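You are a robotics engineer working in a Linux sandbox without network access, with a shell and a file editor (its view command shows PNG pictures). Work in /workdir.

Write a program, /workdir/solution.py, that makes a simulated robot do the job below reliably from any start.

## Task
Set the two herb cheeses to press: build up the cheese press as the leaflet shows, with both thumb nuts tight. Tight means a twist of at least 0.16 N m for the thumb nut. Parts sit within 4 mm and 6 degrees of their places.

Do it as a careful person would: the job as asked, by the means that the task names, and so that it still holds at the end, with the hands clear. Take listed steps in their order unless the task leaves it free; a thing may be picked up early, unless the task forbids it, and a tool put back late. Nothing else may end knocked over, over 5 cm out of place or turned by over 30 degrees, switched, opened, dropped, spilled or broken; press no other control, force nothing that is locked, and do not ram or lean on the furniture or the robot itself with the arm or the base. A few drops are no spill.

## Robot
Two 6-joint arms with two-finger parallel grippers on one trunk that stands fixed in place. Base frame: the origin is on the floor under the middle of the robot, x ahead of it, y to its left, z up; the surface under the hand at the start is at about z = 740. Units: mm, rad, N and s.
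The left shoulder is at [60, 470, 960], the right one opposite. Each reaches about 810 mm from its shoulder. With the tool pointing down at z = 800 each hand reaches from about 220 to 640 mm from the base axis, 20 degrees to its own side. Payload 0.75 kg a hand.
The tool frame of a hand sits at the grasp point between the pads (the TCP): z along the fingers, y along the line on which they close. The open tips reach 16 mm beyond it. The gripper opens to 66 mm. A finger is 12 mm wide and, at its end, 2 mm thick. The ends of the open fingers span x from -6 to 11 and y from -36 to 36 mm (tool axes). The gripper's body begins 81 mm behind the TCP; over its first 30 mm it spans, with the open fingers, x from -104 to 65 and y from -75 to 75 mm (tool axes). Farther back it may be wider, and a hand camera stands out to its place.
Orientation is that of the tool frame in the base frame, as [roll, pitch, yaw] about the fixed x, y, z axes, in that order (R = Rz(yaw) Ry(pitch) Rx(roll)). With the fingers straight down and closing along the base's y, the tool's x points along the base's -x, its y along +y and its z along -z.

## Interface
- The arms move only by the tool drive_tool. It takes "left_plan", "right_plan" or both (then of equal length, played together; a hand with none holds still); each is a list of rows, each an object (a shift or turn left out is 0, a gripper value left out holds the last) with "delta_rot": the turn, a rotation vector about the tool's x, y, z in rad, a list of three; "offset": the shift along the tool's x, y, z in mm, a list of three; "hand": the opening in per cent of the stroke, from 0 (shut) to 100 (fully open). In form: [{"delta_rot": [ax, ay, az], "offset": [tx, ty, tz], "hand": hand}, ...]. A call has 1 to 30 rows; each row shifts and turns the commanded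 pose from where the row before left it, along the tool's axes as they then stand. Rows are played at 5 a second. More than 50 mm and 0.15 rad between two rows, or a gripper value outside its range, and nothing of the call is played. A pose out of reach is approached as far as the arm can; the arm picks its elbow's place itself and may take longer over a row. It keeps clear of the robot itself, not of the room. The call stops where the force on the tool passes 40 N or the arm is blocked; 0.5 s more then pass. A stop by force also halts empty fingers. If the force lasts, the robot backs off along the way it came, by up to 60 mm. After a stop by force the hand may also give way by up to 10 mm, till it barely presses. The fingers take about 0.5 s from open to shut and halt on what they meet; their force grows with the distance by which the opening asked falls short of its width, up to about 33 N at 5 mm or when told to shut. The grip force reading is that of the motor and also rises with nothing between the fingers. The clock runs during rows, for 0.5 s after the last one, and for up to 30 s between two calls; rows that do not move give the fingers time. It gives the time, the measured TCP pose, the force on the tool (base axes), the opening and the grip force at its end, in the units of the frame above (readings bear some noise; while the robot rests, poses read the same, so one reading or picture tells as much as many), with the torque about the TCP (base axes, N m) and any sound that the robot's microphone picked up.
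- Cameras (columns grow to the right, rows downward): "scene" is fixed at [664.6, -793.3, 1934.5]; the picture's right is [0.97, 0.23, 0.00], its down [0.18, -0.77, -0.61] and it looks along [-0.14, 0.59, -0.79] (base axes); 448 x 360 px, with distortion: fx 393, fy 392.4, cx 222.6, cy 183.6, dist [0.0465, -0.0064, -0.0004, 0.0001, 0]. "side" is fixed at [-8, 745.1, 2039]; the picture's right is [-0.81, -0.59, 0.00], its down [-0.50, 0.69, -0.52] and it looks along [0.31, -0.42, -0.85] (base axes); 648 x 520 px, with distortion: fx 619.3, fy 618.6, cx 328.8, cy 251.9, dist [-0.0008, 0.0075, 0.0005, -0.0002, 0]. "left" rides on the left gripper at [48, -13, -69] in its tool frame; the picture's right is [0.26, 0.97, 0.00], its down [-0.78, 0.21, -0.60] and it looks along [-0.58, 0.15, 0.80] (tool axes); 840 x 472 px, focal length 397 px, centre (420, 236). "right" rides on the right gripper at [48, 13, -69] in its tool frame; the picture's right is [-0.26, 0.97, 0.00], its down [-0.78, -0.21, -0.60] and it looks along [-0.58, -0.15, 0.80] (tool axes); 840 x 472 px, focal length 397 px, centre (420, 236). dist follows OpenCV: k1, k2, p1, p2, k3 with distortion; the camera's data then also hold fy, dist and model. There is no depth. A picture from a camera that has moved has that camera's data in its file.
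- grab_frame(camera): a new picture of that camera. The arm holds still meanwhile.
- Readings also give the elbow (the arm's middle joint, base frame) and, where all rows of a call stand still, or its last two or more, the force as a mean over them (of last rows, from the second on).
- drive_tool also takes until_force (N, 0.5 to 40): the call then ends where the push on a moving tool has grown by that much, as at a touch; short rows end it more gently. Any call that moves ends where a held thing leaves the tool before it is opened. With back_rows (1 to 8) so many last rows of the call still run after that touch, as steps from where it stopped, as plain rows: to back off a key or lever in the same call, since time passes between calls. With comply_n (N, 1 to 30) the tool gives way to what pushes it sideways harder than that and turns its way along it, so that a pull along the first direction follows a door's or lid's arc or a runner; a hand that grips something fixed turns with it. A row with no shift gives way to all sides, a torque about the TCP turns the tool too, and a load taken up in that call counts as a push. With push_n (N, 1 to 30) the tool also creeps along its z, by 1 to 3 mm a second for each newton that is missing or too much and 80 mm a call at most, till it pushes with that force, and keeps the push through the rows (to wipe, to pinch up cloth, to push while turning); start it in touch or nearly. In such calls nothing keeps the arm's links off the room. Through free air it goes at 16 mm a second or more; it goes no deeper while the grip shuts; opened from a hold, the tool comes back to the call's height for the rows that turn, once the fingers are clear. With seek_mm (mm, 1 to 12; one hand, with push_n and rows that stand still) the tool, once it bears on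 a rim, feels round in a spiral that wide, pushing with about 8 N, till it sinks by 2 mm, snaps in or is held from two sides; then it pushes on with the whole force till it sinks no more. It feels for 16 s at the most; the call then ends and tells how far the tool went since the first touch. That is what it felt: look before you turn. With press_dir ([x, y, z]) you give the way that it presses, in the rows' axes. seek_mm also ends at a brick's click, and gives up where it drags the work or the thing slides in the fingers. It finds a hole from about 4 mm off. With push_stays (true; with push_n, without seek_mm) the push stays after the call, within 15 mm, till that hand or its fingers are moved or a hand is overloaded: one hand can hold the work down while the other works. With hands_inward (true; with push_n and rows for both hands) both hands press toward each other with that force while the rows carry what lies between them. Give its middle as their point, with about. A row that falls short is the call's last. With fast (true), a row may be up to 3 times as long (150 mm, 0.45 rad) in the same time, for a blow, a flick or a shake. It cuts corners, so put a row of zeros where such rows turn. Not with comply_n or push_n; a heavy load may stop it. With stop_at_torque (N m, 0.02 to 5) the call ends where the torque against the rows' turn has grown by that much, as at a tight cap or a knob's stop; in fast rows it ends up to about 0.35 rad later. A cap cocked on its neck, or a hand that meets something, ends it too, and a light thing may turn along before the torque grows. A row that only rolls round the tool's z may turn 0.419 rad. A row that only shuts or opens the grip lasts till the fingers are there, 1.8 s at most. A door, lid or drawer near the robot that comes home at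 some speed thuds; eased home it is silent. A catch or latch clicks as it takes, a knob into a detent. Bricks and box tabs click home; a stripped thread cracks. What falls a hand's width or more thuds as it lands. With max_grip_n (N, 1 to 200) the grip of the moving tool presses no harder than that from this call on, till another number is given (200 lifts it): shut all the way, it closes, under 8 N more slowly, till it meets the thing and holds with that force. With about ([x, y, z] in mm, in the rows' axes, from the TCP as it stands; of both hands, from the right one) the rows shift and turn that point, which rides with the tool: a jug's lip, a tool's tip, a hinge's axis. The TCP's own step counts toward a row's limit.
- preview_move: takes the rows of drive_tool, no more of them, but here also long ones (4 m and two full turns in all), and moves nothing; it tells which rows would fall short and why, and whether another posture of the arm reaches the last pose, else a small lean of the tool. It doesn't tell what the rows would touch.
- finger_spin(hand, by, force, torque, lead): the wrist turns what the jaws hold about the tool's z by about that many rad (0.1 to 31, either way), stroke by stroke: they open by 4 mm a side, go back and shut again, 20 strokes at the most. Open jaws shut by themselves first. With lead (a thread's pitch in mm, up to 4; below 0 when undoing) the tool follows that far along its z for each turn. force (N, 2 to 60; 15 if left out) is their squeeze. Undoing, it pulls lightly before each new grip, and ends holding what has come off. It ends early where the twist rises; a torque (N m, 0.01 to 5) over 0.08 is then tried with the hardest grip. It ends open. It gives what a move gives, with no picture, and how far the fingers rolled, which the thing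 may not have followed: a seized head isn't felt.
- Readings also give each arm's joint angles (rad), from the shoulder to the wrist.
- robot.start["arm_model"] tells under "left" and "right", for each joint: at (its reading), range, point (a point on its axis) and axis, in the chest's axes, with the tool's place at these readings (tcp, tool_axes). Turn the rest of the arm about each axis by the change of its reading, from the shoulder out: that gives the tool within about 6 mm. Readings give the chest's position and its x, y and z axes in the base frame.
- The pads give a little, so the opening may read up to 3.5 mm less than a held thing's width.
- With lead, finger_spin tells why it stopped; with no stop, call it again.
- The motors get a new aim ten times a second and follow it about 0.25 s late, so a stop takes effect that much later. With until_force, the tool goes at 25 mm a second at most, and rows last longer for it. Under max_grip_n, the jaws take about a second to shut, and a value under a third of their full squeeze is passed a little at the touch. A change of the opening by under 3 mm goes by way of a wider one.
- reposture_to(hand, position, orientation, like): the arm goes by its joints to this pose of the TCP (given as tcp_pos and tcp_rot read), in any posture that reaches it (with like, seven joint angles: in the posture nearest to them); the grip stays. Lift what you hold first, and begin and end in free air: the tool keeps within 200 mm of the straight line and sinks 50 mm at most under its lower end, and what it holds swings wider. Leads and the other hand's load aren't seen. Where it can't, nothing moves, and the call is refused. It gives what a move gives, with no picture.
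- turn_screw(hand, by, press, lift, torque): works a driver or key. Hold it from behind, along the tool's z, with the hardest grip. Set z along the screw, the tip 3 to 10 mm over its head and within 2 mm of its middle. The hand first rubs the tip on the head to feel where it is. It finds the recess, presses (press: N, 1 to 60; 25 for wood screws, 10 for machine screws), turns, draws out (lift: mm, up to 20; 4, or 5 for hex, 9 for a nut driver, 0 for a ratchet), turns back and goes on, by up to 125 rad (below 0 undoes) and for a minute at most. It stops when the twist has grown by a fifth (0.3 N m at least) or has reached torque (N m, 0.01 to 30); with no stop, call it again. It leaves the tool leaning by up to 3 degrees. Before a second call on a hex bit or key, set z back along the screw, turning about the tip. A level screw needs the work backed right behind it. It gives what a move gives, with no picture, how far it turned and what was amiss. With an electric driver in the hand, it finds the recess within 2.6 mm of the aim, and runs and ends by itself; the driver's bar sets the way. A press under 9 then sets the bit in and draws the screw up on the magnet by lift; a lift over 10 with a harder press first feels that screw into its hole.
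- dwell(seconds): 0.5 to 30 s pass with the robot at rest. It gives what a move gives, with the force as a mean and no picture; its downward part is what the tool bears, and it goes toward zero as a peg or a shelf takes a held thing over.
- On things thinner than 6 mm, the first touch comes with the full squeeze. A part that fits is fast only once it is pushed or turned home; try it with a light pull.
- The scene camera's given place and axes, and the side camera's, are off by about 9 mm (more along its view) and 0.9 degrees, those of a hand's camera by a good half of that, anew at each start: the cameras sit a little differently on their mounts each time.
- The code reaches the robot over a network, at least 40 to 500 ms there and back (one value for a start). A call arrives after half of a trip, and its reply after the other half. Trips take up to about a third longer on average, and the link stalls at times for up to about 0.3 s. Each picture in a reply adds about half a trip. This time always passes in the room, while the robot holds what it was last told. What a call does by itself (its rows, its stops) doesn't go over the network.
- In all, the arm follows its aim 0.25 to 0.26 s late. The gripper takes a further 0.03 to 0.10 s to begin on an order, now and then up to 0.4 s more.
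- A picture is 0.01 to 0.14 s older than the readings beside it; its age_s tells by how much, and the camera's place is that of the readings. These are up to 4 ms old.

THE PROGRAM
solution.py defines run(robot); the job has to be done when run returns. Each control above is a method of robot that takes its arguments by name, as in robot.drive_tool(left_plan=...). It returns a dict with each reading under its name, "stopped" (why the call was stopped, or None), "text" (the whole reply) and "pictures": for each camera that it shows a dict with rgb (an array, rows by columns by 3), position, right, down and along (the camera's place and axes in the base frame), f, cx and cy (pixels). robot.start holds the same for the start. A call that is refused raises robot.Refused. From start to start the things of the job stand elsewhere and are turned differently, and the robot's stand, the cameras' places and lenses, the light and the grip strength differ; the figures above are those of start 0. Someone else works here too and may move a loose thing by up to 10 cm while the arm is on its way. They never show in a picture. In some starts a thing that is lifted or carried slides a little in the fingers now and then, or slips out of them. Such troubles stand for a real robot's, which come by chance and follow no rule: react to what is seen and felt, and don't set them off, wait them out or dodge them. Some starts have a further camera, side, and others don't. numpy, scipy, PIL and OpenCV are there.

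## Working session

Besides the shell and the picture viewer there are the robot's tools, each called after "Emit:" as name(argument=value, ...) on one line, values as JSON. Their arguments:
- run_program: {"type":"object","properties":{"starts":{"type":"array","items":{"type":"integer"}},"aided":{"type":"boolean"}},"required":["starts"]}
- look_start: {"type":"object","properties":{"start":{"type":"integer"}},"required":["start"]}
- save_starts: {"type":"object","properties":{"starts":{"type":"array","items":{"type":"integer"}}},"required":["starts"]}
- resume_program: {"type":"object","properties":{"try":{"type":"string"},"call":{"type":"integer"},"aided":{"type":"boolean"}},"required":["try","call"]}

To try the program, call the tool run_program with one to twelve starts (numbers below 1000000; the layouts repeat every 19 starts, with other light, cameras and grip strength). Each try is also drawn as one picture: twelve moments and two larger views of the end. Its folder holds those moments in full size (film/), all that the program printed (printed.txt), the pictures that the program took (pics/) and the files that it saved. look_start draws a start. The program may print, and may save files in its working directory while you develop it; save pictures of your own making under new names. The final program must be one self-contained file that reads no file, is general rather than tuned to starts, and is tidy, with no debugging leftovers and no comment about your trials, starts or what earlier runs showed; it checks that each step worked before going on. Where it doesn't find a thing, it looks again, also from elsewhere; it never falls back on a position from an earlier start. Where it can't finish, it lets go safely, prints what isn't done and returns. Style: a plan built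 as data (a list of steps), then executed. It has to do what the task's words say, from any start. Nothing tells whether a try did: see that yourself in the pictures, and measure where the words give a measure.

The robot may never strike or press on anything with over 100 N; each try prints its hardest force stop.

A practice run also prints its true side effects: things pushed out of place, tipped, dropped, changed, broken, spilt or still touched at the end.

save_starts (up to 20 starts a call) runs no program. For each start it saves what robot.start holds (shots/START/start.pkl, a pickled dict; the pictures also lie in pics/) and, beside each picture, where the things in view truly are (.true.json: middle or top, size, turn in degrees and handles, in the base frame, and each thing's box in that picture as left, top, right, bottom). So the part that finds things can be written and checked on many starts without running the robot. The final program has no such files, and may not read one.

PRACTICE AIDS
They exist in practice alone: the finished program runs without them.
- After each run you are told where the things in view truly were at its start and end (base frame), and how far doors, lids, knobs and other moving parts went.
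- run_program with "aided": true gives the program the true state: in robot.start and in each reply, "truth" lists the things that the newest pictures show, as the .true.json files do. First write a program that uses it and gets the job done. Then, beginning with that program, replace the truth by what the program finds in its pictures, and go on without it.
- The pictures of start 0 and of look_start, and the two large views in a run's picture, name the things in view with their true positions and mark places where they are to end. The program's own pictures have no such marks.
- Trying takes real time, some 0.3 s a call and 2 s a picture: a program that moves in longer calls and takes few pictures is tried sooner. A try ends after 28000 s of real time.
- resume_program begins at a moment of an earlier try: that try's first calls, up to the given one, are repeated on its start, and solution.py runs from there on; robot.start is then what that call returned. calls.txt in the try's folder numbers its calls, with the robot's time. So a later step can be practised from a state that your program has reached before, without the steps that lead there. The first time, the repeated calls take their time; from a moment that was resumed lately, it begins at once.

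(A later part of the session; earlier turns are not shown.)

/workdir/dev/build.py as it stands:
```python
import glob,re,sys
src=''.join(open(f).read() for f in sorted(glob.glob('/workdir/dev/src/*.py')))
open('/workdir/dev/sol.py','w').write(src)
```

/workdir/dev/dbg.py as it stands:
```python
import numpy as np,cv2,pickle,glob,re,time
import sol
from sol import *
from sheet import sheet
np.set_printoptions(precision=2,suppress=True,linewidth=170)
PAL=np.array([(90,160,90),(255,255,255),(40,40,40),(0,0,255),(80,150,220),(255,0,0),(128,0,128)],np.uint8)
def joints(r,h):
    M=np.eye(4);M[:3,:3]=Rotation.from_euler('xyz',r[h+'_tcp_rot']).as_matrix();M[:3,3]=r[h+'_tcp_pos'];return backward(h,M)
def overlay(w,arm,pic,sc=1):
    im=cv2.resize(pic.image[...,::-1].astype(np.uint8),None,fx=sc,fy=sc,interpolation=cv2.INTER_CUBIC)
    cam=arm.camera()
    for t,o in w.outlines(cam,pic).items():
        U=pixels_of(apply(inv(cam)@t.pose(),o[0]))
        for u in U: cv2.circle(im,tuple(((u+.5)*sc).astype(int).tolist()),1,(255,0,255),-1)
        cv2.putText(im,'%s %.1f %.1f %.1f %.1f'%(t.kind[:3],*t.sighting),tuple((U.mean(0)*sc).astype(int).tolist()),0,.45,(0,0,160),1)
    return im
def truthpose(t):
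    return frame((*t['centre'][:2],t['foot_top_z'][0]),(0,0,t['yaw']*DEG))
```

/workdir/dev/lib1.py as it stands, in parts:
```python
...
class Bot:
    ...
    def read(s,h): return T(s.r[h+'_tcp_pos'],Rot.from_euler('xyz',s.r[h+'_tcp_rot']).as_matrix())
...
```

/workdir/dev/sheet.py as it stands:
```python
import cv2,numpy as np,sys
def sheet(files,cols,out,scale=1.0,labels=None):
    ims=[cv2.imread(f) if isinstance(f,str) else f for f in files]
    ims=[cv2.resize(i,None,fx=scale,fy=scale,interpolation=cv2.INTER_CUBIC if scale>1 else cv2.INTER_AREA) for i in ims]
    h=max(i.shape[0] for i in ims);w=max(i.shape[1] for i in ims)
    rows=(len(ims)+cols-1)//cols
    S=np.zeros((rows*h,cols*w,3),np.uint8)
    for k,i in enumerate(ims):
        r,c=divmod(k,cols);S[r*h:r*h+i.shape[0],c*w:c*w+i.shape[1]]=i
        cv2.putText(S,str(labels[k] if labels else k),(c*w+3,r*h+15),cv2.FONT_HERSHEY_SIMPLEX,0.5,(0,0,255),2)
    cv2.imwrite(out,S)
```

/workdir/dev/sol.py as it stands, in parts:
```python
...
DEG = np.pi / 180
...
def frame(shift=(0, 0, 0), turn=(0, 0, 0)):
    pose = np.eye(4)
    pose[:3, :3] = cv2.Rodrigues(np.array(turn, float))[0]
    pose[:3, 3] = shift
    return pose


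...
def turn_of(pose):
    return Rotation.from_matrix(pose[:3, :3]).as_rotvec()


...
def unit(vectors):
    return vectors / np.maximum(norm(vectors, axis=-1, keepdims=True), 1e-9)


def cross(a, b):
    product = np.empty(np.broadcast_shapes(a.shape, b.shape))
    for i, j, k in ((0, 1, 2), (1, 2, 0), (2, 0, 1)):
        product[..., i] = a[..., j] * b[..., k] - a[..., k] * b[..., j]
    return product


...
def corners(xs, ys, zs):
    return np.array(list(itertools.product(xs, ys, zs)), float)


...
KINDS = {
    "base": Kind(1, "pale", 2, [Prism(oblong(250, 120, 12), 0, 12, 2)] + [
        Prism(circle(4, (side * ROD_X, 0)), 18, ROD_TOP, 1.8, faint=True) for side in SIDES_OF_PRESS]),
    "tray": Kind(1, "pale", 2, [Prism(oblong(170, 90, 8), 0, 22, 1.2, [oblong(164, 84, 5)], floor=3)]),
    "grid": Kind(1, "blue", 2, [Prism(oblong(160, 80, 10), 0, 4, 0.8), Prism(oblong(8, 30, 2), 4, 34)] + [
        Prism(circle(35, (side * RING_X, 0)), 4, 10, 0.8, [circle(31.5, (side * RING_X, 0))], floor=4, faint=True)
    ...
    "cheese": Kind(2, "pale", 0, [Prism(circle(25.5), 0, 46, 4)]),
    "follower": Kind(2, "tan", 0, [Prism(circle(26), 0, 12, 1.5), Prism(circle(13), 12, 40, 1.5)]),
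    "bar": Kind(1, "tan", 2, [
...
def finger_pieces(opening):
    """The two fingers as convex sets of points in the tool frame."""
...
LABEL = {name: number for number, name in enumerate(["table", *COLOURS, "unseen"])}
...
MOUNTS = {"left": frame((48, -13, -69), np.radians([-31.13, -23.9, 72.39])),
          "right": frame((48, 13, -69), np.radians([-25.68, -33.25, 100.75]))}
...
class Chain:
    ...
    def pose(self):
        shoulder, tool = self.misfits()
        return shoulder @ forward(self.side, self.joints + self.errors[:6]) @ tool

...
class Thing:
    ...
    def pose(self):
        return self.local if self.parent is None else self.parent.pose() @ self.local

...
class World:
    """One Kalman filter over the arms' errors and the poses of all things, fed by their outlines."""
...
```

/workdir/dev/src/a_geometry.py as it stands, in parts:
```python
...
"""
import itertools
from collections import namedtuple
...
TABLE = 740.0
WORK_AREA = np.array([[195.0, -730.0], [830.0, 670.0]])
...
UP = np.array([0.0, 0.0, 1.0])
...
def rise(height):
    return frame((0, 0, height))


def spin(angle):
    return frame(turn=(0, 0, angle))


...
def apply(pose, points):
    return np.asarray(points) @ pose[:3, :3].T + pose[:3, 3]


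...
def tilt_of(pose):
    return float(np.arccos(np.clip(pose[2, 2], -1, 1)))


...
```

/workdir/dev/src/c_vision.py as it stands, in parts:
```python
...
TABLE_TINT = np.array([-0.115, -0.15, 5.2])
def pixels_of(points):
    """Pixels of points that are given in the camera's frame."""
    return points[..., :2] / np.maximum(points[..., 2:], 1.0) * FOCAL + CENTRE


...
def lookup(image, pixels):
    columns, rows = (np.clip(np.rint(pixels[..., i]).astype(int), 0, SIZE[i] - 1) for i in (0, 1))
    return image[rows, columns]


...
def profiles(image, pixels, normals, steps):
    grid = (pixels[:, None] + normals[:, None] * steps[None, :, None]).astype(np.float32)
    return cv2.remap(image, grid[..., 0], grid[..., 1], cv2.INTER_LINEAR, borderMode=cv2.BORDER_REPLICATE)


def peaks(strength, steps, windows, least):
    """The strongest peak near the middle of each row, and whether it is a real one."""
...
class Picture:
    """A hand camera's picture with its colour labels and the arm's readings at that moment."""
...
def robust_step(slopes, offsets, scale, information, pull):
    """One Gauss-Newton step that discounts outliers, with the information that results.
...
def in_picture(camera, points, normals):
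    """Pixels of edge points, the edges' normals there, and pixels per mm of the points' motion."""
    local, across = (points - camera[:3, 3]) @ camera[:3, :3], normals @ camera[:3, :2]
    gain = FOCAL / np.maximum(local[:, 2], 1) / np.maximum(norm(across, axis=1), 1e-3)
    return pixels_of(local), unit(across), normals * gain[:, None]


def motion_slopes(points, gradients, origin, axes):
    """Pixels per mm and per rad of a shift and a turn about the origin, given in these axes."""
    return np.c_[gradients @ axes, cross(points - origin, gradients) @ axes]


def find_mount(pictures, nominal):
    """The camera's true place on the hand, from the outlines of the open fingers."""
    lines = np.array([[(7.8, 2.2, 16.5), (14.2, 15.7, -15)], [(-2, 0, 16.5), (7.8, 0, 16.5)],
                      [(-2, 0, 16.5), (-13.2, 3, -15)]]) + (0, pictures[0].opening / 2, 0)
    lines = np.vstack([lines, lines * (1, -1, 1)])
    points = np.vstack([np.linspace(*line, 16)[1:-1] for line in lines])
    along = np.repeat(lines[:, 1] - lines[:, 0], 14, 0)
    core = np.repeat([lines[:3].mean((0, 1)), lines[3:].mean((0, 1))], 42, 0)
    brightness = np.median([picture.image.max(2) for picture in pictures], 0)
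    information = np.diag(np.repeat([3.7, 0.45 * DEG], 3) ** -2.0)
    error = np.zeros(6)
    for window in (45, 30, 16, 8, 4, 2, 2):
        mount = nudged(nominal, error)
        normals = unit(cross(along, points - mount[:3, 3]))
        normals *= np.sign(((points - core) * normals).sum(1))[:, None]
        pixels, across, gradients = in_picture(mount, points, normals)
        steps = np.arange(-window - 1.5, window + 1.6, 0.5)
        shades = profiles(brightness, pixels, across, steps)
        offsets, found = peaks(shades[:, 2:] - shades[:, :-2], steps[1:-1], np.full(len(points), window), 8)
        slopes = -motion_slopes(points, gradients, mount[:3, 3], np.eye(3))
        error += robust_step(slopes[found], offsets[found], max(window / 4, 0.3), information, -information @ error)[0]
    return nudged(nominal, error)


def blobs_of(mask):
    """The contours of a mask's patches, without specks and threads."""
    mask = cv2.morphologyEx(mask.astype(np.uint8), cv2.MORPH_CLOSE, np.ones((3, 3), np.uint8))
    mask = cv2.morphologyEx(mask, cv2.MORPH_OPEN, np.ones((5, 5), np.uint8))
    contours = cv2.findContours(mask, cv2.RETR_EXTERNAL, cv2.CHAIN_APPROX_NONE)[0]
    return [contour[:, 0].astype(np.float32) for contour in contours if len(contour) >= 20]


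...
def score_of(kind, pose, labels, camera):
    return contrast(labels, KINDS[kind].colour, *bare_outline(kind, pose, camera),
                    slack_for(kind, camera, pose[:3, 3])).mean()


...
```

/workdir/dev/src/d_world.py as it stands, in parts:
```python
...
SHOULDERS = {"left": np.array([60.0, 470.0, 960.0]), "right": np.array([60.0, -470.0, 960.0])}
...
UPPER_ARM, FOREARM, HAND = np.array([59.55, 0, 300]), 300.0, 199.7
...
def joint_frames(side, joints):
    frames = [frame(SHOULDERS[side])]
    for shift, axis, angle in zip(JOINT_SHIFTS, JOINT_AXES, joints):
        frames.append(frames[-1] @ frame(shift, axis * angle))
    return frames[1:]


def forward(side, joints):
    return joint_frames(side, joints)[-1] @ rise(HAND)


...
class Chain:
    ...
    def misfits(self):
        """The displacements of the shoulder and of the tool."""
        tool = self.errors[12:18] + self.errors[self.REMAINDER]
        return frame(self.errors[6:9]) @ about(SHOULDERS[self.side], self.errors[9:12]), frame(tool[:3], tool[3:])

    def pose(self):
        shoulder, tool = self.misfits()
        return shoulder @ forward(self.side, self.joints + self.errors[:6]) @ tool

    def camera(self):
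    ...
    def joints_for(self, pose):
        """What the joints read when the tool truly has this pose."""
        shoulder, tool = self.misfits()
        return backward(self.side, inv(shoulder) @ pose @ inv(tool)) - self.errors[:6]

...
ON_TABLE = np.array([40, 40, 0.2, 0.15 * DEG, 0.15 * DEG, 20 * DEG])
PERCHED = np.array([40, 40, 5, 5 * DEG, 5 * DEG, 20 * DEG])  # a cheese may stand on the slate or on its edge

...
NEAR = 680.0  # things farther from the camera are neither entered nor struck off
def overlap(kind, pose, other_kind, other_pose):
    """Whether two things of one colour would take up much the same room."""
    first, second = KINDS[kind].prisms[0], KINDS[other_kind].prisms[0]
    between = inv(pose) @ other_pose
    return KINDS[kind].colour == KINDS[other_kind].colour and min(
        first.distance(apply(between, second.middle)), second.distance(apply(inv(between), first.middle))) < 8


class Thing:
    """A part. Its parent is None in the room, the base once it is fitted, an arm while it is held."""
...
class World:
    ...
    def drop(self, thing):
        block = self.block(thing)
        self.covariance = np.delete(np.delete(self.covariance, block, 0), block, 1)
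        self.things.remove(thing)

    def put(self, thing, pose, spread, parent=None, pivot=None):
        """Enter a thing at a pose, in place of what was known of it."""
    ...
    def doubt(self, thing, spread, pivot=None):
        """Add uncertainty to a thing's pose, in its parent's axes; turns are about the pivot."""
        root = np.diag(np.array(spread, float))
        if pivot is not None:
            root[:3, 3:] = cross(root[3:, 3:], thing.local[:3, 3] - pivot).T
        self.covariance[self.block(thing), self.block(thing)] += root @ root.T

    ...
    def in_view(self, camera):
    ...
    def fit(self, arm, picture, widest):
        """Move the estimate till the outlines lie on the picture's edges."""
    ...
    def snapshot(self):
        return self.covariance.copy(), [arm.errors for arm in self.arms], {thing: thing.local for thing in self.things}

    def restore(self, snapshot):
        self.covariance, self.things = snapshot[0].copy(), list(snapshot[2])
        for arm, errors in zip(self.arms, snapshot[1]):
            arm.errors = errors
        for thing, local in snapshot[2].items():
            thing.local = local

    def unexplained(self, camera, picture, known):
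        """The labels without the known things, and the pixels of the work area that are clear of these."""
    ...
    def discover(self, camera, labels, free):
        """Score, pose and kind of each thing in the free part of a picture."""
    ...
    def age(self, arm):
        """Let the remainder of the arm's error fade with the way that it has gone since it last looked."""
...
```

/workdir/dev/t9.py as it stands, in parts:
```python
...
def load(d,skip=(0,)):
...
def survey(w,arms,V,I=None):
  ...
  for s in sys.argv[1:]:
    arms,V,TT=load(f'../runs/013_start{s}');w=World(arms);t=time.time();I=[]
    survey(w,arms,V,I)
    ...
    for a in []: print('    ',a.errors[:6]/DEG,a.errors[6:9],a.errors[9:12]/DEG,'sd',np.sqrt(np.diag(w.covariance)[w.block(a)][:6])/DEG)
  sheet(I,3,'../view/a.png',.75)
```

```bash
cd /workdir/dev; python - <<'E'
p='src/c_vision.py';s=open(p).read()
a=s.index('    information = np.diag(np.repeat([3.7');b=s.index('def blobs_of')
s=s[:a]+'''    information = np.diag(np.r_[4, 4, 11, [0.45 * DEG] * 3] ** -2.0)
    results = []
    for x, y, depth in corners((-5, 5), (-5, 5), (-22, -7, 7, 20)):
        error = np.array([x, y, depth, 0, 0, 0])
        for window in (45, 30, 16, 8, 4, 2, 2):
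            mount = nominal @ frame(error[:3], error[3:])
            normals = unit(cross(along, points - mount[:3, 3]))
            normals *= np.sign(((points - core) * normals).sum(1))[:, None]
            pixels, across, gradients = in_picture(mount, points, normals)
            steps = np.arange(-window - 1.5, window + 1.6, 0.5)
            shades = profiles(brightness, pixels, across, steps)
            offsets, found = peaks(shades[:, 2:] - shades[:, :-2], steps[1:-1], np.full(len(points), window), 8)
            slopes = -motion_slopes(points, gradients, mount[:3, 3], mount[:3, :3])
            error += robust_step(slopes[found], offsets[found], max(window / 4, 0.3), information,
                                 -information @ error)[0]
        results.append(((found & (abs(offsets) < 1)).sum(), nominal @ frame(error[:3], error[3:])))
    find_mount.dbg = sorted(r[0] for r in results)[::-1]  #dbg
    return max(results, key=lambda result: result[0])[1]


'''+s[b:]
open(p,'w').write(s)
E
python build.py; cat > /tmp/a.py <<'E'
import sys
sys.path.insert(0,'/workdir/dev')
from t9 import *
E=[]
for s in range(19):
    r=pickle.load(open(f'/workdir/shots/{s}/start.pkl','rb'));o=[]
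    for c in('left','right'):
        p=Picture(r['pictures'][c]['rgb'],None,r[c+'_opening'],TABLE_TINT)
        m=inv(MOUNTS[c])@find_mount([p],MOUNTS[c]);E.append(np.r_[m[:3,3],turn_of(m)/DEG])
        o+=[E[-1],[int(x) for x in find_mount.dbg[::4]]]
    print(s,*o)
print(np.mean(E,0),np.std(E,0))
E
python /tmp/a.py;export OMP_NUM_THREADS=1; (python t9.py 0 4 7 10 3 > /tmp/o1 &  python t9.py 12 14 15 16 17 >/tmp/o2; wait); cat /tmp/o1 /tmp/o2 | grep -v 'pass1\|rough'
```

```text
0 [ 1.4   0.25 11.14  0.28 -0.03  0.01] [78, 77, 76, 41] [-2.88  3.77 -2.03 -0.41 -0.33  0.17] [72, 70, 68, 66]
1 [ 2.9  -3.02 -4.05 -0.01  0.27 -0.12] [74, 73, 72, 39] [ 2.44 -3.25  4.57  0.16 -0.01  0.13] [76, 74, 73, 71]
2 [ 4.49  2.91  4.87 -0.07  0.32 -0.28] [79, 75, 72, 29] [-0.54 -2.62 -6.7   0.22  0.05  0.03] [81, 79, 79, 76]
3 [ 0.46 -1.5   4.93  0.14 -0.17 -0.38] [81, 77, 75, 42] [-3.37  0.14 22.11 -0.5  -0.25 -0.33] [79, 77, 29, 27]
4 [ 2.14  2.65 -9.9  -0.23  0.39 -0.32] [75, 70, 69, 65] [-5.35  2.33  0.64 -0.35 -0.4   0.18] [81, 77, 36, 28]
5 [-2.16 -1.33  0.28 -0.19 -0.14 -0.23] [80, 78, 78, 71] [ 0.69 -2.48 -3.69  0.04 -0.11  0.02] [82, 80, 78, 76]
6 [-1.39 -4.23 -3.83 -0.21  0.01  0.07] [77, 71, 69, 68] [-1.94 -0.5  -1.26 -0.15  0.11 -0.07] [82, 80, 79, 72]
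7 [-1.87  2.55 -7.16 -0.19  0.16 -0.71] [83, 82, 81, 80] [-1.02  3.68 -2.15  0.05 -0.22 -0.05] [81, 78, 76, 74]
8 [ -0.95   0.16 -11.56  -0.32   0.14   0.16] [76, 74, 73, 68] [ 0.93 -3.73  2.81  0.39  0.03  0.08] [82, 79, 77, 76]
9 [-2.87 -1.48  5.84  0.03 -0.07 -0.77] [80, 79, 76, 73] [-4.36 -1.54 -1.37  0.21 -0.44  0.55] [83, 78, 77, 29]
10 [ 0.93  0.87  3.95 -0.23 -0.12 -0.48] [78, 77, 76, 76] [ 1.44  0.68  0.77  0.1  -0.22  0.4 ] [62, 60, 59, 57]
11 [ 0.96  0.77  1.88  0.33 -0.11 -0.22] [79, 77, 75, 73] [ 1.01  3.72  6.99 -0.46  0.21  0.2 ] [82, 82, 81, 16]
12 [ 4.67  0.09  4.95  0.2   0.14 -0.27] [73, 69, 67, 37] [-5.08 -1.14 -5.85 -0.19 -0.03  0.19] [79, 77, 76, 73]
13 [-1.56 -1.23 -5.43 -0.13 -0.29  0.06] [77, 75, 75, 72] [ 1.7  -0.25  3.08  0.17  0.19  0.63] [84, 84, 82, 81]
14 [-0.76 -4.47  4.3  -0.03 -0.14 -0.05] [77, 74, 72, 70] [-0.07  2.85 -4.64 -0.29 -0.19  0.79] [71, 68, 64, 59]
15 [-1.25 -1.92  1.76  0.17  0.06  0.65] [79, 76, 74, 74] [-3.9  -0.31 15.98  0.   -0.3  -0.52] [81, 78, 75, 43]
16 [ 1.23 -3.22 -4.56 -0.33 -0.05  0.17] [79, 75, 74, 72] [-1.58  5.55 -1.29 -0.29 -0.16 -0.13] [82, 80, 77, 27]
17 [-4.79  0.61 -2.59 -0.02  0.02 -0.33] [78, 78, 76, 74] [ 0.44  1.35 11.54 -0.09 -0.61 -0.01] [76, 74, 73, 58]
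18 [ 3.56 -1.97  3.99 -0.17 -0.13 -0.62] [81, 79, 78, 33] [  2.9    2.02 -12.33   0.11  -0.06   0.69] [73, 71, 69, 65]
[-0.35 -0.08  0.68 -0.06 -0.07 -0.02] [2.58 2.46 7.05 0.23 0.21 0.38]
   pass2 [ 0.12 -0.27 -0.31  0.14  0.55 -3.08  2.53  0.54  0.43] [ 1.01  0.21 -0.07 -2.42 -1.57 -3.33 -1.17 -0.91  3.75]
0 10.4s shift [ 3.63 -1.24] 0.24 deg sd 0.74 max 1.9 minev 0.3 ['MISS washer [288.0, -54.0, 743.0]']
   pass2 [-1.51  0.21 -0.12  4.36 -1.99 -1.89 -1.89 -1.91  1.94] [ 0.64  0.49 -0.1  -2.57  0.33 -4.71  0.98  2.37  2.26]
4 10.1s shift [2.92 1.42] -0.28 deg sd 0.47 max 1.1 minev 1.9 []
   pass2 [-1.17 -0.17 -0.08  2.95  0.31 -1.19 -1.9   4.9   1.01] [-2.46  0.7  -0.45  7.06  2.97  1.68  2.65 -4.41 -0.86]
7 13.6s shift [-5.07  3.93] -0.17 deg sd 0.96 max 2.3 minev 0.2 []
   pass2 [-0.06 -0.51  0.57  0.76  1.5  -0.94  3.95  0.75 -1.25] [-0.59 -0.23 -0.34  2.24 -0.19 -2.68 -2.61 -1.01 -0.09]
10 10.3s shift [-2.24 -0.27] 0.21 deg sd 0.54 max 2.1 minev 0.5 ['MISS base [363.0, -53.0, 830.0]', 'EXTRA tray [403. -59.] -0.2']
   pass2 [-0.55  0.27  0.11  0.72 -0.82 -0.9  -2.93  3.45 -1.48] [-1.6   0.37  0.08  4.84  2.17  0.4   3.09 -3.38  1.71]
3 10.4s shift [-3.66  3.19] -0.27 deg sd 0.64 max 1.5 minev 1.8 []
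   pass2 [ 0.06 -0.03  0.09 -0.65 -3.06 -1.78 -4.99 -1.94 -0.07] [ 1.42  0.65 -0.54 -5.    0.71  3.33  2.98  2.07  0.95]
12 10.1s shift [ 3.4  -1.89] -0.16 deg sd 0.35 max 0.8 minev 2.2 ['MISS base [499.0, -37.0, 830.0]']
   pass2 [-1.22 -0.13 -0.03  3.95  0.62 -2.57  3.56  2.22 -1.7 ] [-0.41  0.66 -0.95  1.76 -0.55 -0.22 -3.05 -2.8   2.93]
14 12.7s shift [2.34 0.91] 0.13 deg sd 1.62 max 3.3 minev 0.1 []
   pass2 [-0.27 -0.06  0.53  0.56 -1.74 -0.27 -0.74  1.    1.58] [-0.11  0.13 -0.13  0.3  -0.61 -1.19  0.6  -1.12  0.06]
15 11.4s shift [ 2.91 -0.58] 0.01 deg sd 0.71 max 2.2 minev 0.3 []
   pass2 [-0.41 -0.23  0.8   1.32 -0.14 -0.02  1.78 -0.    0.34] [ 0.2   0.52  0.12 -0.44 -0.74  1.25 -1.8  -0.33  1.36]
16 10.4s shift [-1.58 -0.38] 0.11 deg sd 1.06 max 4.8 minev 0.6 []
   pass2 [ 0.26  0.09  0.32 -0.63  1.22  1.1   2.06  1.07  0.79] [ 0.19  0.74  0.1  -0.42  0.46  1.4  -1.35 -1.77  0.89]
17 8.9s shift [-4.28 -0.39] 0.01 deg sd 1.02 max 3.6 minev 0.5 []
```

```bash
cd /workdir/dev; cat > /tmp/a.py <<'E'
import sys
sys.path.insert(0,'/workdir/dev')
from t9 import *
import sol
I=[]
for s in sys.argv[1:]:
    arms,V,TT=load(f'../runs/013_start{s}');w=World(arms)
    ob=w.observe
    def observe(a,p,x):
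        before=list(w.things);ob(a,p,x)
        for t in before:
            if t not in w.things:
                print(s,a.side,V[a].index(p),'drop',t.kind,t.pose()[:2,3],np.round(t.sighting,2),'ev %.1f'%t.evidence,'new',[(u.kind,u.pose()[:2,3].round()) for u in w.things if u not in before])
                if t.kind=='base' and t.evidence>1: I.extend([overlay(w,a,p),PAL[p.labels]])
    w.observe=observe
    survey(w,arms,V)
sheet(I[:8],2,'../view/a.png',.75)
E
export OMP_NUM_THREADS=1;python /tmp/a.py 0 10 12 14| grep drop
```

```text
0 right 3 drop nut [606.14  13.78] [1.   0.45 0.93 0.93] ev 0.5 new [('nut', array([609.,  14.])), ('bar', array([ 669., -122.]))]
0 right 1 drop nut [ 291.48 -253.94] [1.   0.33 0.91 0.89] ev 0.4 new [('nut', array([ 292., -253.]))]
0 left 4 drop nut [603.59  12.7 ] [1.   0.39 0.87 0.87] ev 1.1 new [('mould', array([713., 327.])), ('nut', array([603.,  11.]))]
0 left 2 drop nut [602.35  11.17] [1.   0.45 0.82 0.82] ev 0.8 new [('nut', array([601.,  11.]))]
0 left 1 drop nut [601.63  11.08] [1.   0.46 0.77 0.77] ev 0.7 new [('nut', array([602.,  10.]))]
0 left 2 drop nut [ 288.49 -254.84] [0.81 0.43 0.83 0.83] ev 1.1 new [('nut', array([602.,  11.])), ('nut', array([ 288., -255.]))]
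0 left 2 drop nut [602.34  10.01] [1.   0.56 0.85 0.85] ev 0.3 new [('nut', array([602.,  11.])), ('nut', array([ 288., -255.]))]
0 left 3 drop nut [602.28  10.79] [1.   0.47 0.82 0.82] ev 0.3 new [('nut', array([602.,  11.]))]
0 left 4 drop nut [601.76  11.32] [1.   0.51 0.86 0.86] ev 0.3 new [('nut', array([602.,  11.]))]
0 right 2 drop nut [602.14  11.29] [1.   0.58 0.85 0.85] ev 0.8 new [('nut', array([604.,  11.]))]
0 right 3 drop nut [604.47  11.07] [1.   0.39 0.81 0.81] ev 0.2 new [('nut', array([603.,  11.]))]
0 right 4 drop washer [291.48 -53.58] [0.52 0.75 0.25 0.25] ev 3.8 new [('nut', array([603.,  11.]))]
0 right 4 drop nut [602.62  11.48] [1.   0.52 0.74 0.74] ev 0.4 new [('nut', array([603.,  11.]))]
10 right 3 drop tray [409.13 -54.89] [0.72 0.12 0.83 0.21] ev -0.4 new []
10 right 0 drop nut [ 655.37 -648.05] [1.   0.42 0.93 0.93] ev 0.6 new [('nut', array([ 655., -649.]))]
10 right 0 drop nut [ 650.67 -644.36] [1.   0.56 0.89 0.89] ev 0.2 new [('nut', array([ 651., -645.]))]
10 right 4 drop base [360.91 -50.99] [0.6  0.54 0.64 0.61] ev 1.7 new [('tray', array([403., -58.]))]
12 right 2 drop nut [ 337.33 -383.27] [1.   0.38 0.89 0.81] ev 0.1 new [('mould', array([497., 186.])), ('nut', array([ 337., -381.]))]
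12 right 0 drop nut [ 628.34 -473.32] [1.   0.37 0.86 0.86] ev 1.1 new [('nut', array([ 629., -474.]))]
12 left 4 drop base [499.41 -30.14] [0.97 0.54 0.73 0.59] ev 0.2 new [('base', array([501., -45.]))]
12 right 3 drop base [503.2  -46.34] [0.82 0.6  0.34 0.34] ev 0.9 new [('base', array([507., -37.]))]
12 right 4 drop base [506.82 -36.97] [0.99 0.15 0.65 0.28] ev 0.3 new []
14 right 2 drop nut [ 468.41 -457.17] [1.   0.37 0.74 0.74] ev 0.3 new [('tray', array([343., 214.])), ('nut', array([ 469., -457.])), ('spring', array([ 275., -137.]))]
14 right 1 drop nut [ 640.4  -106.93] [1.   0.53 0.73 0.73] ev 0.2 new [('nut', array([ 642., -106.]))]
14 left 3 drop base [498.98  -9.66] [0.74 0.5  0.28 0.28] ev 1.0 new [('nut', array([ 641., -104.]))]
14 left 3 drop nut [ 640.69 -103.63] [1.   0.45 0.93 0.93] ev 0.6 new [('nut', array([ 641., -104.]))]
14 right 1 drop nut [ 641.69 -104.09] [1.   0.55 0.88 0.88] ev 2.4 new [('nut', array([ 641., -105.]))]
14 right 2 drop nut [ 468.03 -455.42] [1.   0.5  0.77 0.77] ev 1.4 new [('nut', array([ 468., -456.]))]
14 right 3 drop nut [ 641.03 -105.09] [1.   0.5  0.79 0.79] ev 0.2 new [('nut', array([ 647., -102.]))]
14 right 4 drop nut [ 646.61 -101.88] [0.61 0.3  0.88 0.88] ev 0.2 new [('nut', array([ 645., -101.]))]
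14 right 5 drop nut [ 467.96 -455.64] [1.   0.58 0.81 0.81] ev 0.2 new [('nut', array([ 467., -456.]))]
```

View /workdir/view/a.png

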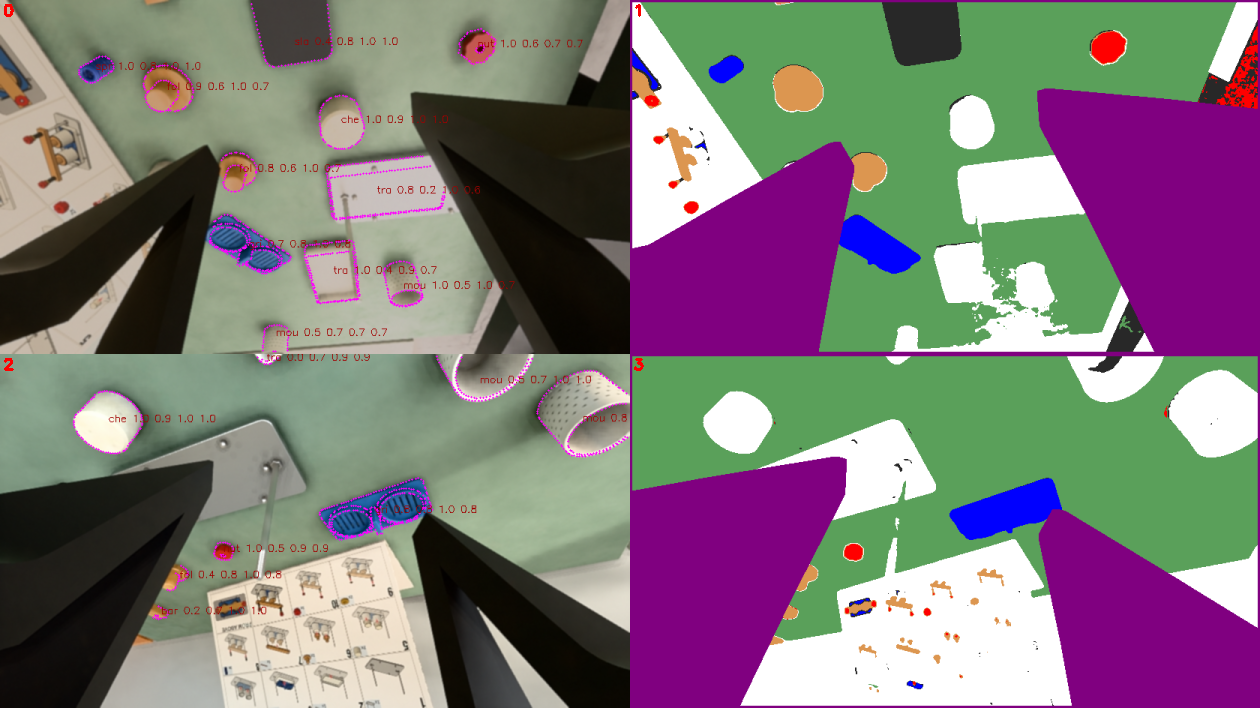

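```bash
cd /workdir/dev; python - <<'E'
p='src/d_world.py';s=open(p).read()
a=s.index('    def observe(')
s=s[:a]+'''    def doubtful(self, camera):
        """The loose things whose outline did not suit the last picture."""
        return [thing for thing in self.things if thing.parent is None and thing.sighting.share > 0.35
                and norm(thing.pose()[:3, 3] - camera[:3, 3]) < NEAR
                and (thing.sighting.distinct < 0.65 or thing.sighting.sharp < 0.3)]

    def observe(self, arm, picture, widest=12):
        """Take in a picture: refine what is known, drop what is gone, add what is new."""
        arm.joints = picture.joints
        self.age(arm)
        before = self.snapshot()
        self.fit(arm, picture, widest)
        camera = arm.camera()
        doubtful = {thing: thing.sighting for thing in self.doubtful(camera)}
        if doubtful:
            self.restore(before)
            for thing in doubtful:
                self.doubt(thing, SHIFTED)
            self.fit(arm, picture, 36)
            bettered = [thing for thing, was in doubtful.items() if thing.sighting.distinct > max(was.distinct, 0.6) + 0.1]
            self.restore(before)
            for thing in bettered:
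                self.doubt(thing, SHIFTED)
            before, widest = self.snapshot(), 36 if bettered else widest
            self.fit(arm, picture, widest)
        doubtful = self.doubtful(camera)
        gone = [thing for thing in doubtful if thing.sighting.share > 0.55 and (
            thing.sighting.coloured < 0.2 or thing.evidence < 1 and thing.sighting.distinct < 0.35)]
        new = []
        labels, free = self.unexplained(camera, picture, set(self.in_view(camera)) - set(doubtful))
        for score, pose, kind in self.discover(camera, labels, free):
            rivals = [thing for thing in self.things if overlap(thing.kind, thing.pose(), kind, pose)]
            if all(thing in doubtful and (thing.kind == kind or thing.evidence < 1 or thing in gone)
                   and score_of(thing.kind, thing.pose(), labels, camera) < score - 0.1 for thing in rivals):
                gone += [thing for thing in rivals if thing not in gone]
                new.append((kind, pose))
        if gone or new:
            self.restore(before)
            for thing in gone:
                self.drop(thing)
            for kind, pose in new:
                self.put(Thing(kind), pose, PERCHED if kind == "cheese" else ON_TABLE)
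            self.fit(arm, picture, max(widest, 18))
        for thing in self.things:
            thing.evidence += thing.sighting.share * (thing.sighting.sharp + thing.sighting.distinct - 1)
'''
s=s.replace("PERCHED =","SHIFTED = np.array([15, 15, 0, 0, 0, 10 * DEG])\nPERCHED =")
open(p,'w').write(s)
E
python build.py; export OMP_NUM_THREADS=1; (python t9.py 0 4 7 10 3 > /tmp/o1 &  python t9.py 12 14 15 16 17 >/tmp/o2; wait); cat /tmp/o1 /tmp/o2 | grep -v 'pass\|rough'
```

```text
0 14.1s shift [ 2.71 -0.33] 0.19 deg sd 1.77 max 9.2 minev 2.6 []
4 16.6s shift [2.24 1.78] -0.22 deg sd 0.81 max 3.9 minev 2.0 []
7 16.9s shift [-4.88  3.81] -0.18 deg sd 1.33 max 3.2 minev 0.9 []
10 16.3s shift [-2.33  0.95] 0.15 deg sd 0.97 max 5.0 minev 1.7 []
3 12.8s shift [-3.37  4.02] -0.31 deg sd 0.68 max 1.7 minev 1.8 []
12 15.9s shift [ 4.24 -1.49] -0.08 deg sd 1.22 max 5.5 minev 2.9 []
14 14.1s shift [2.08 2.4 ] 0.14 deg sd 1.51 max 7.0 minev 1.3 []
15 18.6s shift [2.71 0.12] 0.00 deg sd 1.36 max 6.4 minev 2.3 []
16 12.8s shift [-1.64 -0.37] 0.20 deg sd 1.17 max 4.7 minev 2.8 []
17 11.3s shift [-4.55  0.77] -0.03 deg sd 1.52 max 4.2 minev 0.4 []
```

View /workdir/start0/pics/000_side.png

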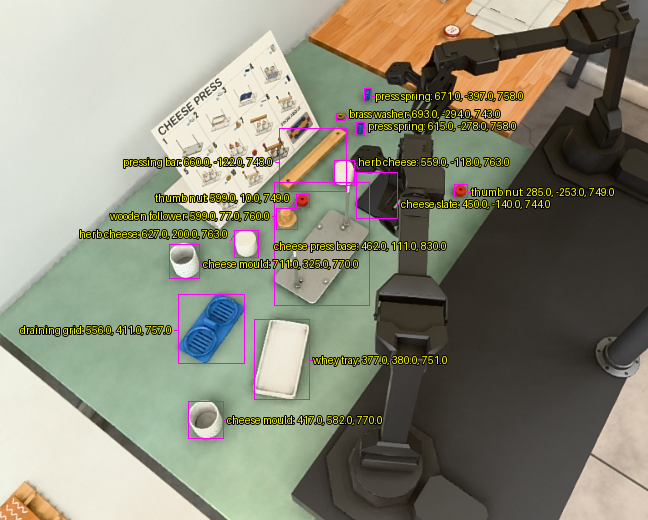

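```bash
cd /workdir/dev/src; cat > e_planning.py <<'E'


# ---------------------------------------------------------------------------- room to move

CELL, MAP_CORNER, MAP_SHAPE = 2.0, np.array([0.0, -900.0]), (480, 900)
FINGERTIP = np.array([3.0, 0.0, 13.0])  # the point that the fingertips pinch
HAND_PIECES = [corners((-24, 22), (-75, 75), (-81, -111)), corners((20, 65), (-32, 32), (-58, -95)),
               corners((-104, -20), (-24, 24), (-98, -135)), corners((-40, 45), (-50, 50), (-111, -225))]


def skin(points, spacing):
    """Points all over the convex hull of the given ones."""
    faces = []
    for a, b, c in points[ConvexHull(points).simplices]:
        count = int(max(norm(b - a), norm(c - a), norm(c - b)) / spacing) + 1
        i, j = np.triu_indices(count + 1)
        faces.append(a + np.outer(i, b - a) / count + np.outer(count - j, c - a) / count)
    faces = np.vstack(faces)
    return np.vstack([points, faces[np.unique(np.rint(faces / spacing), axis=0, return_index=True)[1]]])


@functools.lru_cache(None)
def hand_skin(opening):
    return np.vstack([skin(piece, 4) for piece in finger_pieces(opening)] + [skin(piece, 7) for piece in HAND_PIECES])


def forearm_skin(arm, pose):
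    """Points on the underside of the forearm when the tool has this pose."""
    elbow, wrist = (at[:3, 3] for at in joint_frames(arm.side, arm.joints_for(pose))[2:4])
    across = np.outer(np.linspace(-45, 45, 12), unit(cross(wrist - elbow, UP))) - 45 * UP
    return (np.linspace(elbow, wrist, 36)[:, None] + across).reshape(-1, 3)


def cells_of(points):
    cells = np.rint((points[..., :2] - MAP_CORNER) / CELL).astype(np.int32)
    return np.clip(cells, 0, np.subtract(MAP_SHAPE, 1))


def disc(radius):
    return cv2.getStructuringElement(cv2.MORPH_ELLIPSE, (2 * round(radius / CELL) + 1,) * 2)


class Clutter:
    """Where the bare table has been seen, and where something that is no part, such as the leaflet."""
    SPOTS = corners(*(corner + CELL * np.arange(0, size, 2) for corner, size in zip(MAP_CORNER, MAP_SHAPE)), (TABLE,))

    def __init__(self):
        self.bare, self.foreign = np.zeros((2, len(self.SPOTS)), bool)

    def add(self, world, camera, picture):
        labels, free = world.unexplained(camera, picture, world.in_view(camera))
        local = apply(inv(camera), self.SPOTS)
        near = np.flatnonzero((local[:, 2] > 30) & (norm(local, axis=1) < 900))
        pixels = pixels_of(local[near])
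        self.bare[near] |= lookup(labels, pixels) == LABEL["table"]
        self.foreign[near] |= lookup(free & (labels != LABEL["unseen"]), pixels)

    def as_map(self, flags):
        return flags.reshape(MAP_SHAPE[0] // 2, -1).repeat(2, 0).repeat(2, 1).astype(np.uint8)

    def heights(self):
        """A small unknown patch counts as a stray part, a large one as tall as the leaflet."""
        unknown = cv2.morphologyEx(self.as_map(self.foreign & ~self.bare), cv2.MORPH_OPEN, disc(8))
        unknown[:cells_of(WORK_AREA[0] + 40)[0]] = 0
        _, patches, stats, _ = cv2.connectedComponentsWithStats(unknown)
        large = stats[:, cv2.CC_STAT_AREA] * CELL ** 2 > 9000
        heights = (unknown * np.where(large, 270, 50)[patches]).astype(np.float32)
        heights[:cells_of(WORK_AREA[0] - 10)[0]] = 110  # the slab that carries the arms
        return heights


class Terrain:
    """The height of everything on the table, grown by several margins."""
    MARGINS = (2, 4, 6, 10, 16, 24)

    def __init__(self, things, clutter):
        heights = clutter.heights()
        for thing in things:
            pose = thing.pose()
            for prism in thing.prisms:
                layer, outline = np.zeros_like(heights), apply(pose, prism.vertices)
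                cv2.fillConvexPoly(layer, cv2.convexHull(cells_of(outline)[:, ::-1].copy()), outline[:, 2].max() - TABLE)
                if prism.cavity and tilt_of(pose) < 10 * DEG:
                    floor = apply(pose, prism.cavity.rim + UP * prism.cavity.low)
                    cv2.fillPoly(layer, [cells_of(floor)[:, ::-1].copy()], floor[:, 2].max() - TABLE)
                np.maximum(heights, layer, out=heights)
        self.taken = heights > 0
        self.grown = np.stack([TABLE + cv2.dilate(heights + np.float32(margin) * self.taken, disc(margin))
                               for margin in self.MARGINS], -1)

    def shortfalls(self, points):
        """For each margin, how far the points would have to rise to keep it."""
        rows, columns = cells_of(points).T
        return (self.grown[rows, columns] - points[:, 2:]).max(0)

    def clearance(self, points):
        return max((margin for margin, lack in zip(self.MARGINS, self.shortfalls(points)) if lack <= 0), default=0)


# ---------------------------------------------------------------------------- choosing grasps and ways

LONGEST_REACH = 598.0  # from the shoulder to the wrist
JOINT_RANGES = np.array([[-2.0, -1.5, 0.3, -2.6, 0.3, -2.95], [2.0, 1.15, 2.8, 2.6, 2.1, 2.95]])
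TILTS = np.array([0, 12, -12, 22, -22, 31, -31, 39, -39, 46, -46]) * DEG

# A grip: the pinched point in the part's frame, the heading at which the jaws close across it,
# the width between the jaws, a lean of the hand towards one jaw, and a cost.
Grip = namedtuple("Grip", "point heading width lean cost", defaults=(0, 0))
GRIPS = {
    "tray": [Grip((0, 43.5, 11), heading, 3) for heading in (0, np.pi)]
    + [Grip((83.5, 0, 11), heading, 3, cost=6) for heading in (-np.pi / 2, np.pi / 2)],
    "grid": [Grip((0, 0, 25), np.pi / 2, 8), Grip((0, 0, 25), 0, 30, cost=3)],
    "mould": [Grip((0, 0, 48), 0, 60)],
    "cheese": [Grip((0, 0, 37), 0, 51)],
    "follower": [Grip((0, 0, 30), 0, 26)],
    "bar": [Grip((0, 0, 9), 0, 32)] + [Grip((0, 0, 10), 0, 32, lean * DEG, abs(lean) / 2) for lean in (-18, -10, 10, 18)],
    "spring": [Grip((0, 0, 25), 0, 17.4)],
    "washer": [Grip((0, 0, 0), 0, 24)],
    "nut": [Grip((0, 0, 9), 0, 31)],
}

# A transfer: the tool's pose on the part when it takes it, and the part's pose when it is let go.
Transfer = namedtuple("Transfer", "cost arm grip grasp goal")


def pointing(heading, tilt, lean=0.0):
    """The tool's turn with its fingers down, tilted towards the heading; its camera is at the rear."""
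    return spin(heading) @ frame(turn=(0, np.pi - tilt, 0)) @ frame(turn=(lean, 0, 0))


def grasp_of(grip, tilt):
    """The tool's pose in the part's frame, with the fingertips just above the part's underside at least."""
    grasp = frame(grip.point) @ pointing(grip.heading, tilt, grip.lean) @ frame(-FINGERTIP)
    lowest = apply(grasp, finger_pieces(grip.width)[0]).min(0)[2]
    return rise(max(0.0, 1.2 - lowest)) @ grasp


def gape(grip):
    """The opening with which the fingers come down around a part and leave it."""
    return min(66, round(grip.width) + 12)


def symmetries(kind):
    count = KINDS[kind].turns or 24
    return [spin(2 * np.pi * number / count) for number in range(count)]


def wrist_of(arm, pose):
    return pose[:3, 3] - HAND * pose[:3, 2] - SHOULDERS[arm.side]


def within_reach(arm, pose):
    """The pose, drawn in towards the shoulder as far as need be."""
    wrist = wrist_of(arm, pose)
    excess = norm(wrist[:2]) - np.sqrt(max((LONGEST_REACH - 2) ** 2 - wrist[2] ** 2, 0))
    return frame(-max(excess, 0) * unit(wrist * (1, 1, 0))) @ pose


def strain(arm, pose):
    """How awkward a pose is for the arm; infinite if it is out of range."""
    stretch = norm(wrist_of(arm, pose))
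    if stretch > LONGEST_REACH:
        return np.inf
    joints = arm.joints_for(pose)
    if (joints < JOINT_RANGES[0]).any() or (joints > JOINT_RANGES[1]).any():
        return np.inf
    return (max(stretch - 565, 0) / 22) ** 2 + 0.05 * joints[5] ** 2 + 2 * joints[3] ** 2


def crowding(arm, pose, opening, terrain):
    """How close the arm comes to things at this pose and on its way down to it; infinite if it touches."""
    points = apply(pose, hand_skin(opening))
    clearance = min(terrain.clearance(points), terrain.clearance(forearm_skin(arm, pose)) * 0.6,
                    points[hand_skin(opening)[:, 2] < -30, 2].min() - TABLE - 4)
    for height in (70, 130, 190):
        lifted = rise(height) @ pose
        if norm(wrist_of(arm, lifted)) > LONGEST_REACH:
            clearance = min(clearance, terrain.clearance(apply(within_reach(arm, lifted), hand_skin(opening))))
    return 16 / clearance if clearance >= 2 else np.inf


def best_pose(arm, poses, hover, opening, terrain):
    """Cost and number of the best of these tool poses, each to be reached from a height above it."""
    strains = [strain(arm, pose) for pose in poses]
    strains = [cost if cost == np.inf else max(cost, strain(arm, rise(hover) @ pose)) for cost, pose in zip(strains, poses)]
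    best = (np.inf, 0)
    for number in np.argsort(strains):
        if strains[number] + 16 / Terrain.MARGINS[-1] >= best[0]:
            break
        best = min(best, (strains[number] + crowding(arm, poses[number], opening, terrain), number))
    return best


def plan_transfer(arms, kind, start, goal, hover, terrain):
    """The easiest way for one arm to take a part from one pose to another, or None."""
    best, turns = Transfer(np.inf, None, None, None, None), symmetries(kind)
    for tilt, grip, arm in itertools.product(TILTS, GRIPS[kind], arms):
        cost = grip.cost + (tilt / (20 * DEG)) ** 2
        grasps = [turn @ grasp_of(grip, tilt) for turn in turns]
        numbers = []
        for pose, height in ((goal, hover), (start, PICK_HOVER)):
            if cost < best.cost:
                extra, number = best_pose(arm, [pose @ grasp for grasp in grasps], height, gape(grip), terrain)
                cost += extra
                numbers.append(number)
        if cost < best.cost:
            best = Transfer(cost, arm, grip, grasps[numbers[1]], goal @ turns[numbers[0]] @ inv(turns[numbers[1]]))
    return best if best.arm else None


PICK_HOVER = 55.0


def free_places(kind, terrain, clutter, near):
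    """Poses in which a part can stand clear of everything else, the nearest to a point first."""
    room = cv2.morphologyEx(clutter.as_map(clutter.bare), cv2.MORPH_CLOSE, disc(30)) & ~terrain.taken
    room = cv2.distanceTransform(room, cv2.DIST_L2, 5) * CELL
    footprint = np.vstack([KINDS[kind].prisms[0].rim * share for share in (1, 0.5, 0)])
    places = []
    for spot, heading in itertools.product(corners(np.arange(260, 640, 30), np.arange(-600, 601, 30), (TABLE,)),
                                           np.arange(6) * np.pi / 6 if KINDS[kind].turns else [0]):
        pose = frame(spot, (0, 0, heading))
        space = room[tuple(cells_of(apply(pose, footprint)).T)].min()
        if space > 14:
            places.append((norm(spot[:2] - near[:2]) - 4 * min(space, 45), len(places), pose))
    return [pose for _, _, pose in sorted(places)]


def route(arm, goal, terrain, load):
    """Tool poses that lead to the goal: straight up, across as low as is safe, and straight down.
    The load is a set of points that ride with the tool."""
    start, end = arm.joints, arm.joints_for(goal)
    count = 2 + int(max(abs(end - start) / (0.05, 0.06, 0.08, 0.12, 0.1, 0.13)))
    poses = [arm.pose_at(joints) for joints in np.linspace(start, end, count)]
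    body = np.vstack([hand_skin(66), hand_skin(20), load])

    def lifted(pose, level):
        return within_reach(arm, rise(level - pose[2, 3]) @ pose)

    levels = np.array([pose[2, 3] for pose in poses])
    for _ in range(3):
        for number, pose in enumerate(lifted(*pair) for pair in zip(poses, levels)):
            points = np.vstack([apply(pose, body), forearm_skin(arm, pose)])
            levels[number] += max(0, terrain.shortfalls(points)[-1] + 12, TABLE + 90 - points[:, 2].min())
        levels = np.minimum(np.maximum.accumulate(levels), np.maximum.accumulate(levels[::-1])[::-1])
        levels = np.maximum(levels, np.maximum(np.r_[levels[1:], 0], np.r_[0, levels[:-1]]) - 10)

    def leg(pose, level):
        return [lifted(pose, height) for height in np.linspace(pose[2, 3], level, 2 + int(abs(level - pose[2, 3]) / 30))]

    across = [lifted(*pair) for pair in zip(poses, levels)]
    return leg(poses[0], levels[0]) + across[:1] + across + across[-1:] + leg(goal, levels[-1])[:0:-1] + [goal]
E
cd ..; python - <<'E'
p='src/a_geometry.py';s=open(p).read()
s=s.replace("import itertools","import functools\nimport itertools")
open(p,'w').write(s)
p='src/d_world.py';s=open(p).read()
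s=s.replace('''    def pose(self):
        shoulder, tool = self.misfits()
        return shoulder @ forward(self.side, self.joints + self.errors[:6]) @ tool
''','''    def pose_at(self, joints):
        shoulder, tool = self.misfits()
        return shoulder @ forward(self.side, joints + self.errors[:6]) @ tool

    def pose(self):
        return self.pose_at(self.joints)
''')
open(p,'w').write(s)
E
python build.py
cat > t15.py <<'E'
from dbg import *
import sys
I=[]
for s in sys.argv[1:]:
    w,arms,V,TT=pickle.load(open(f'/tmp/w{s}.pkl','rb'));c=Clutter();t=time.time()
    for a in arms:
        for p in V[a]:
            a.joints=p.joints;c.add(w,a.camera(),p)
    t1=time.time();T=Terrain(w.things,c);print(t1-t,time.time()-t1,len(hand_skin(66)))
    h=T.grown[...,0]-TABLE
    im=np.dstack([np.clip(h*2+60*(h>0),0,255),c.as_map(c.bare)*90+np.clip(h,0,160),np.clip(h,0,255)]).astype(np.uint8)
    I.append(im[::-1,::-1].copy());pickle.dump(c,open(f'/tmp/cl{s}.pkl','wb'))
sheet(I,3,'../view/a.png',.65)
E
OMP_NUM_THREADS=1 python t15.py 0 3 4 7 10 12 14 15 16
```

```text
0.4322926998138428 0.12136197090148926 3876
0.23264145851135254 0.0736849308013916 3876
0.31050777435302734 0.11750268936157227 3876
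0.3665952682495117 0.10083365440368652 3876
0.3439509868621826 0.1011514663696289 3876
0.34377264976501465 0.0995335578918457 3876
0.3425300121307373 0.09550786018371582 3876
0.2584249973297119 0.0835580825805664 3876
0.2749454975128174 0.08421635627746582 3876
```

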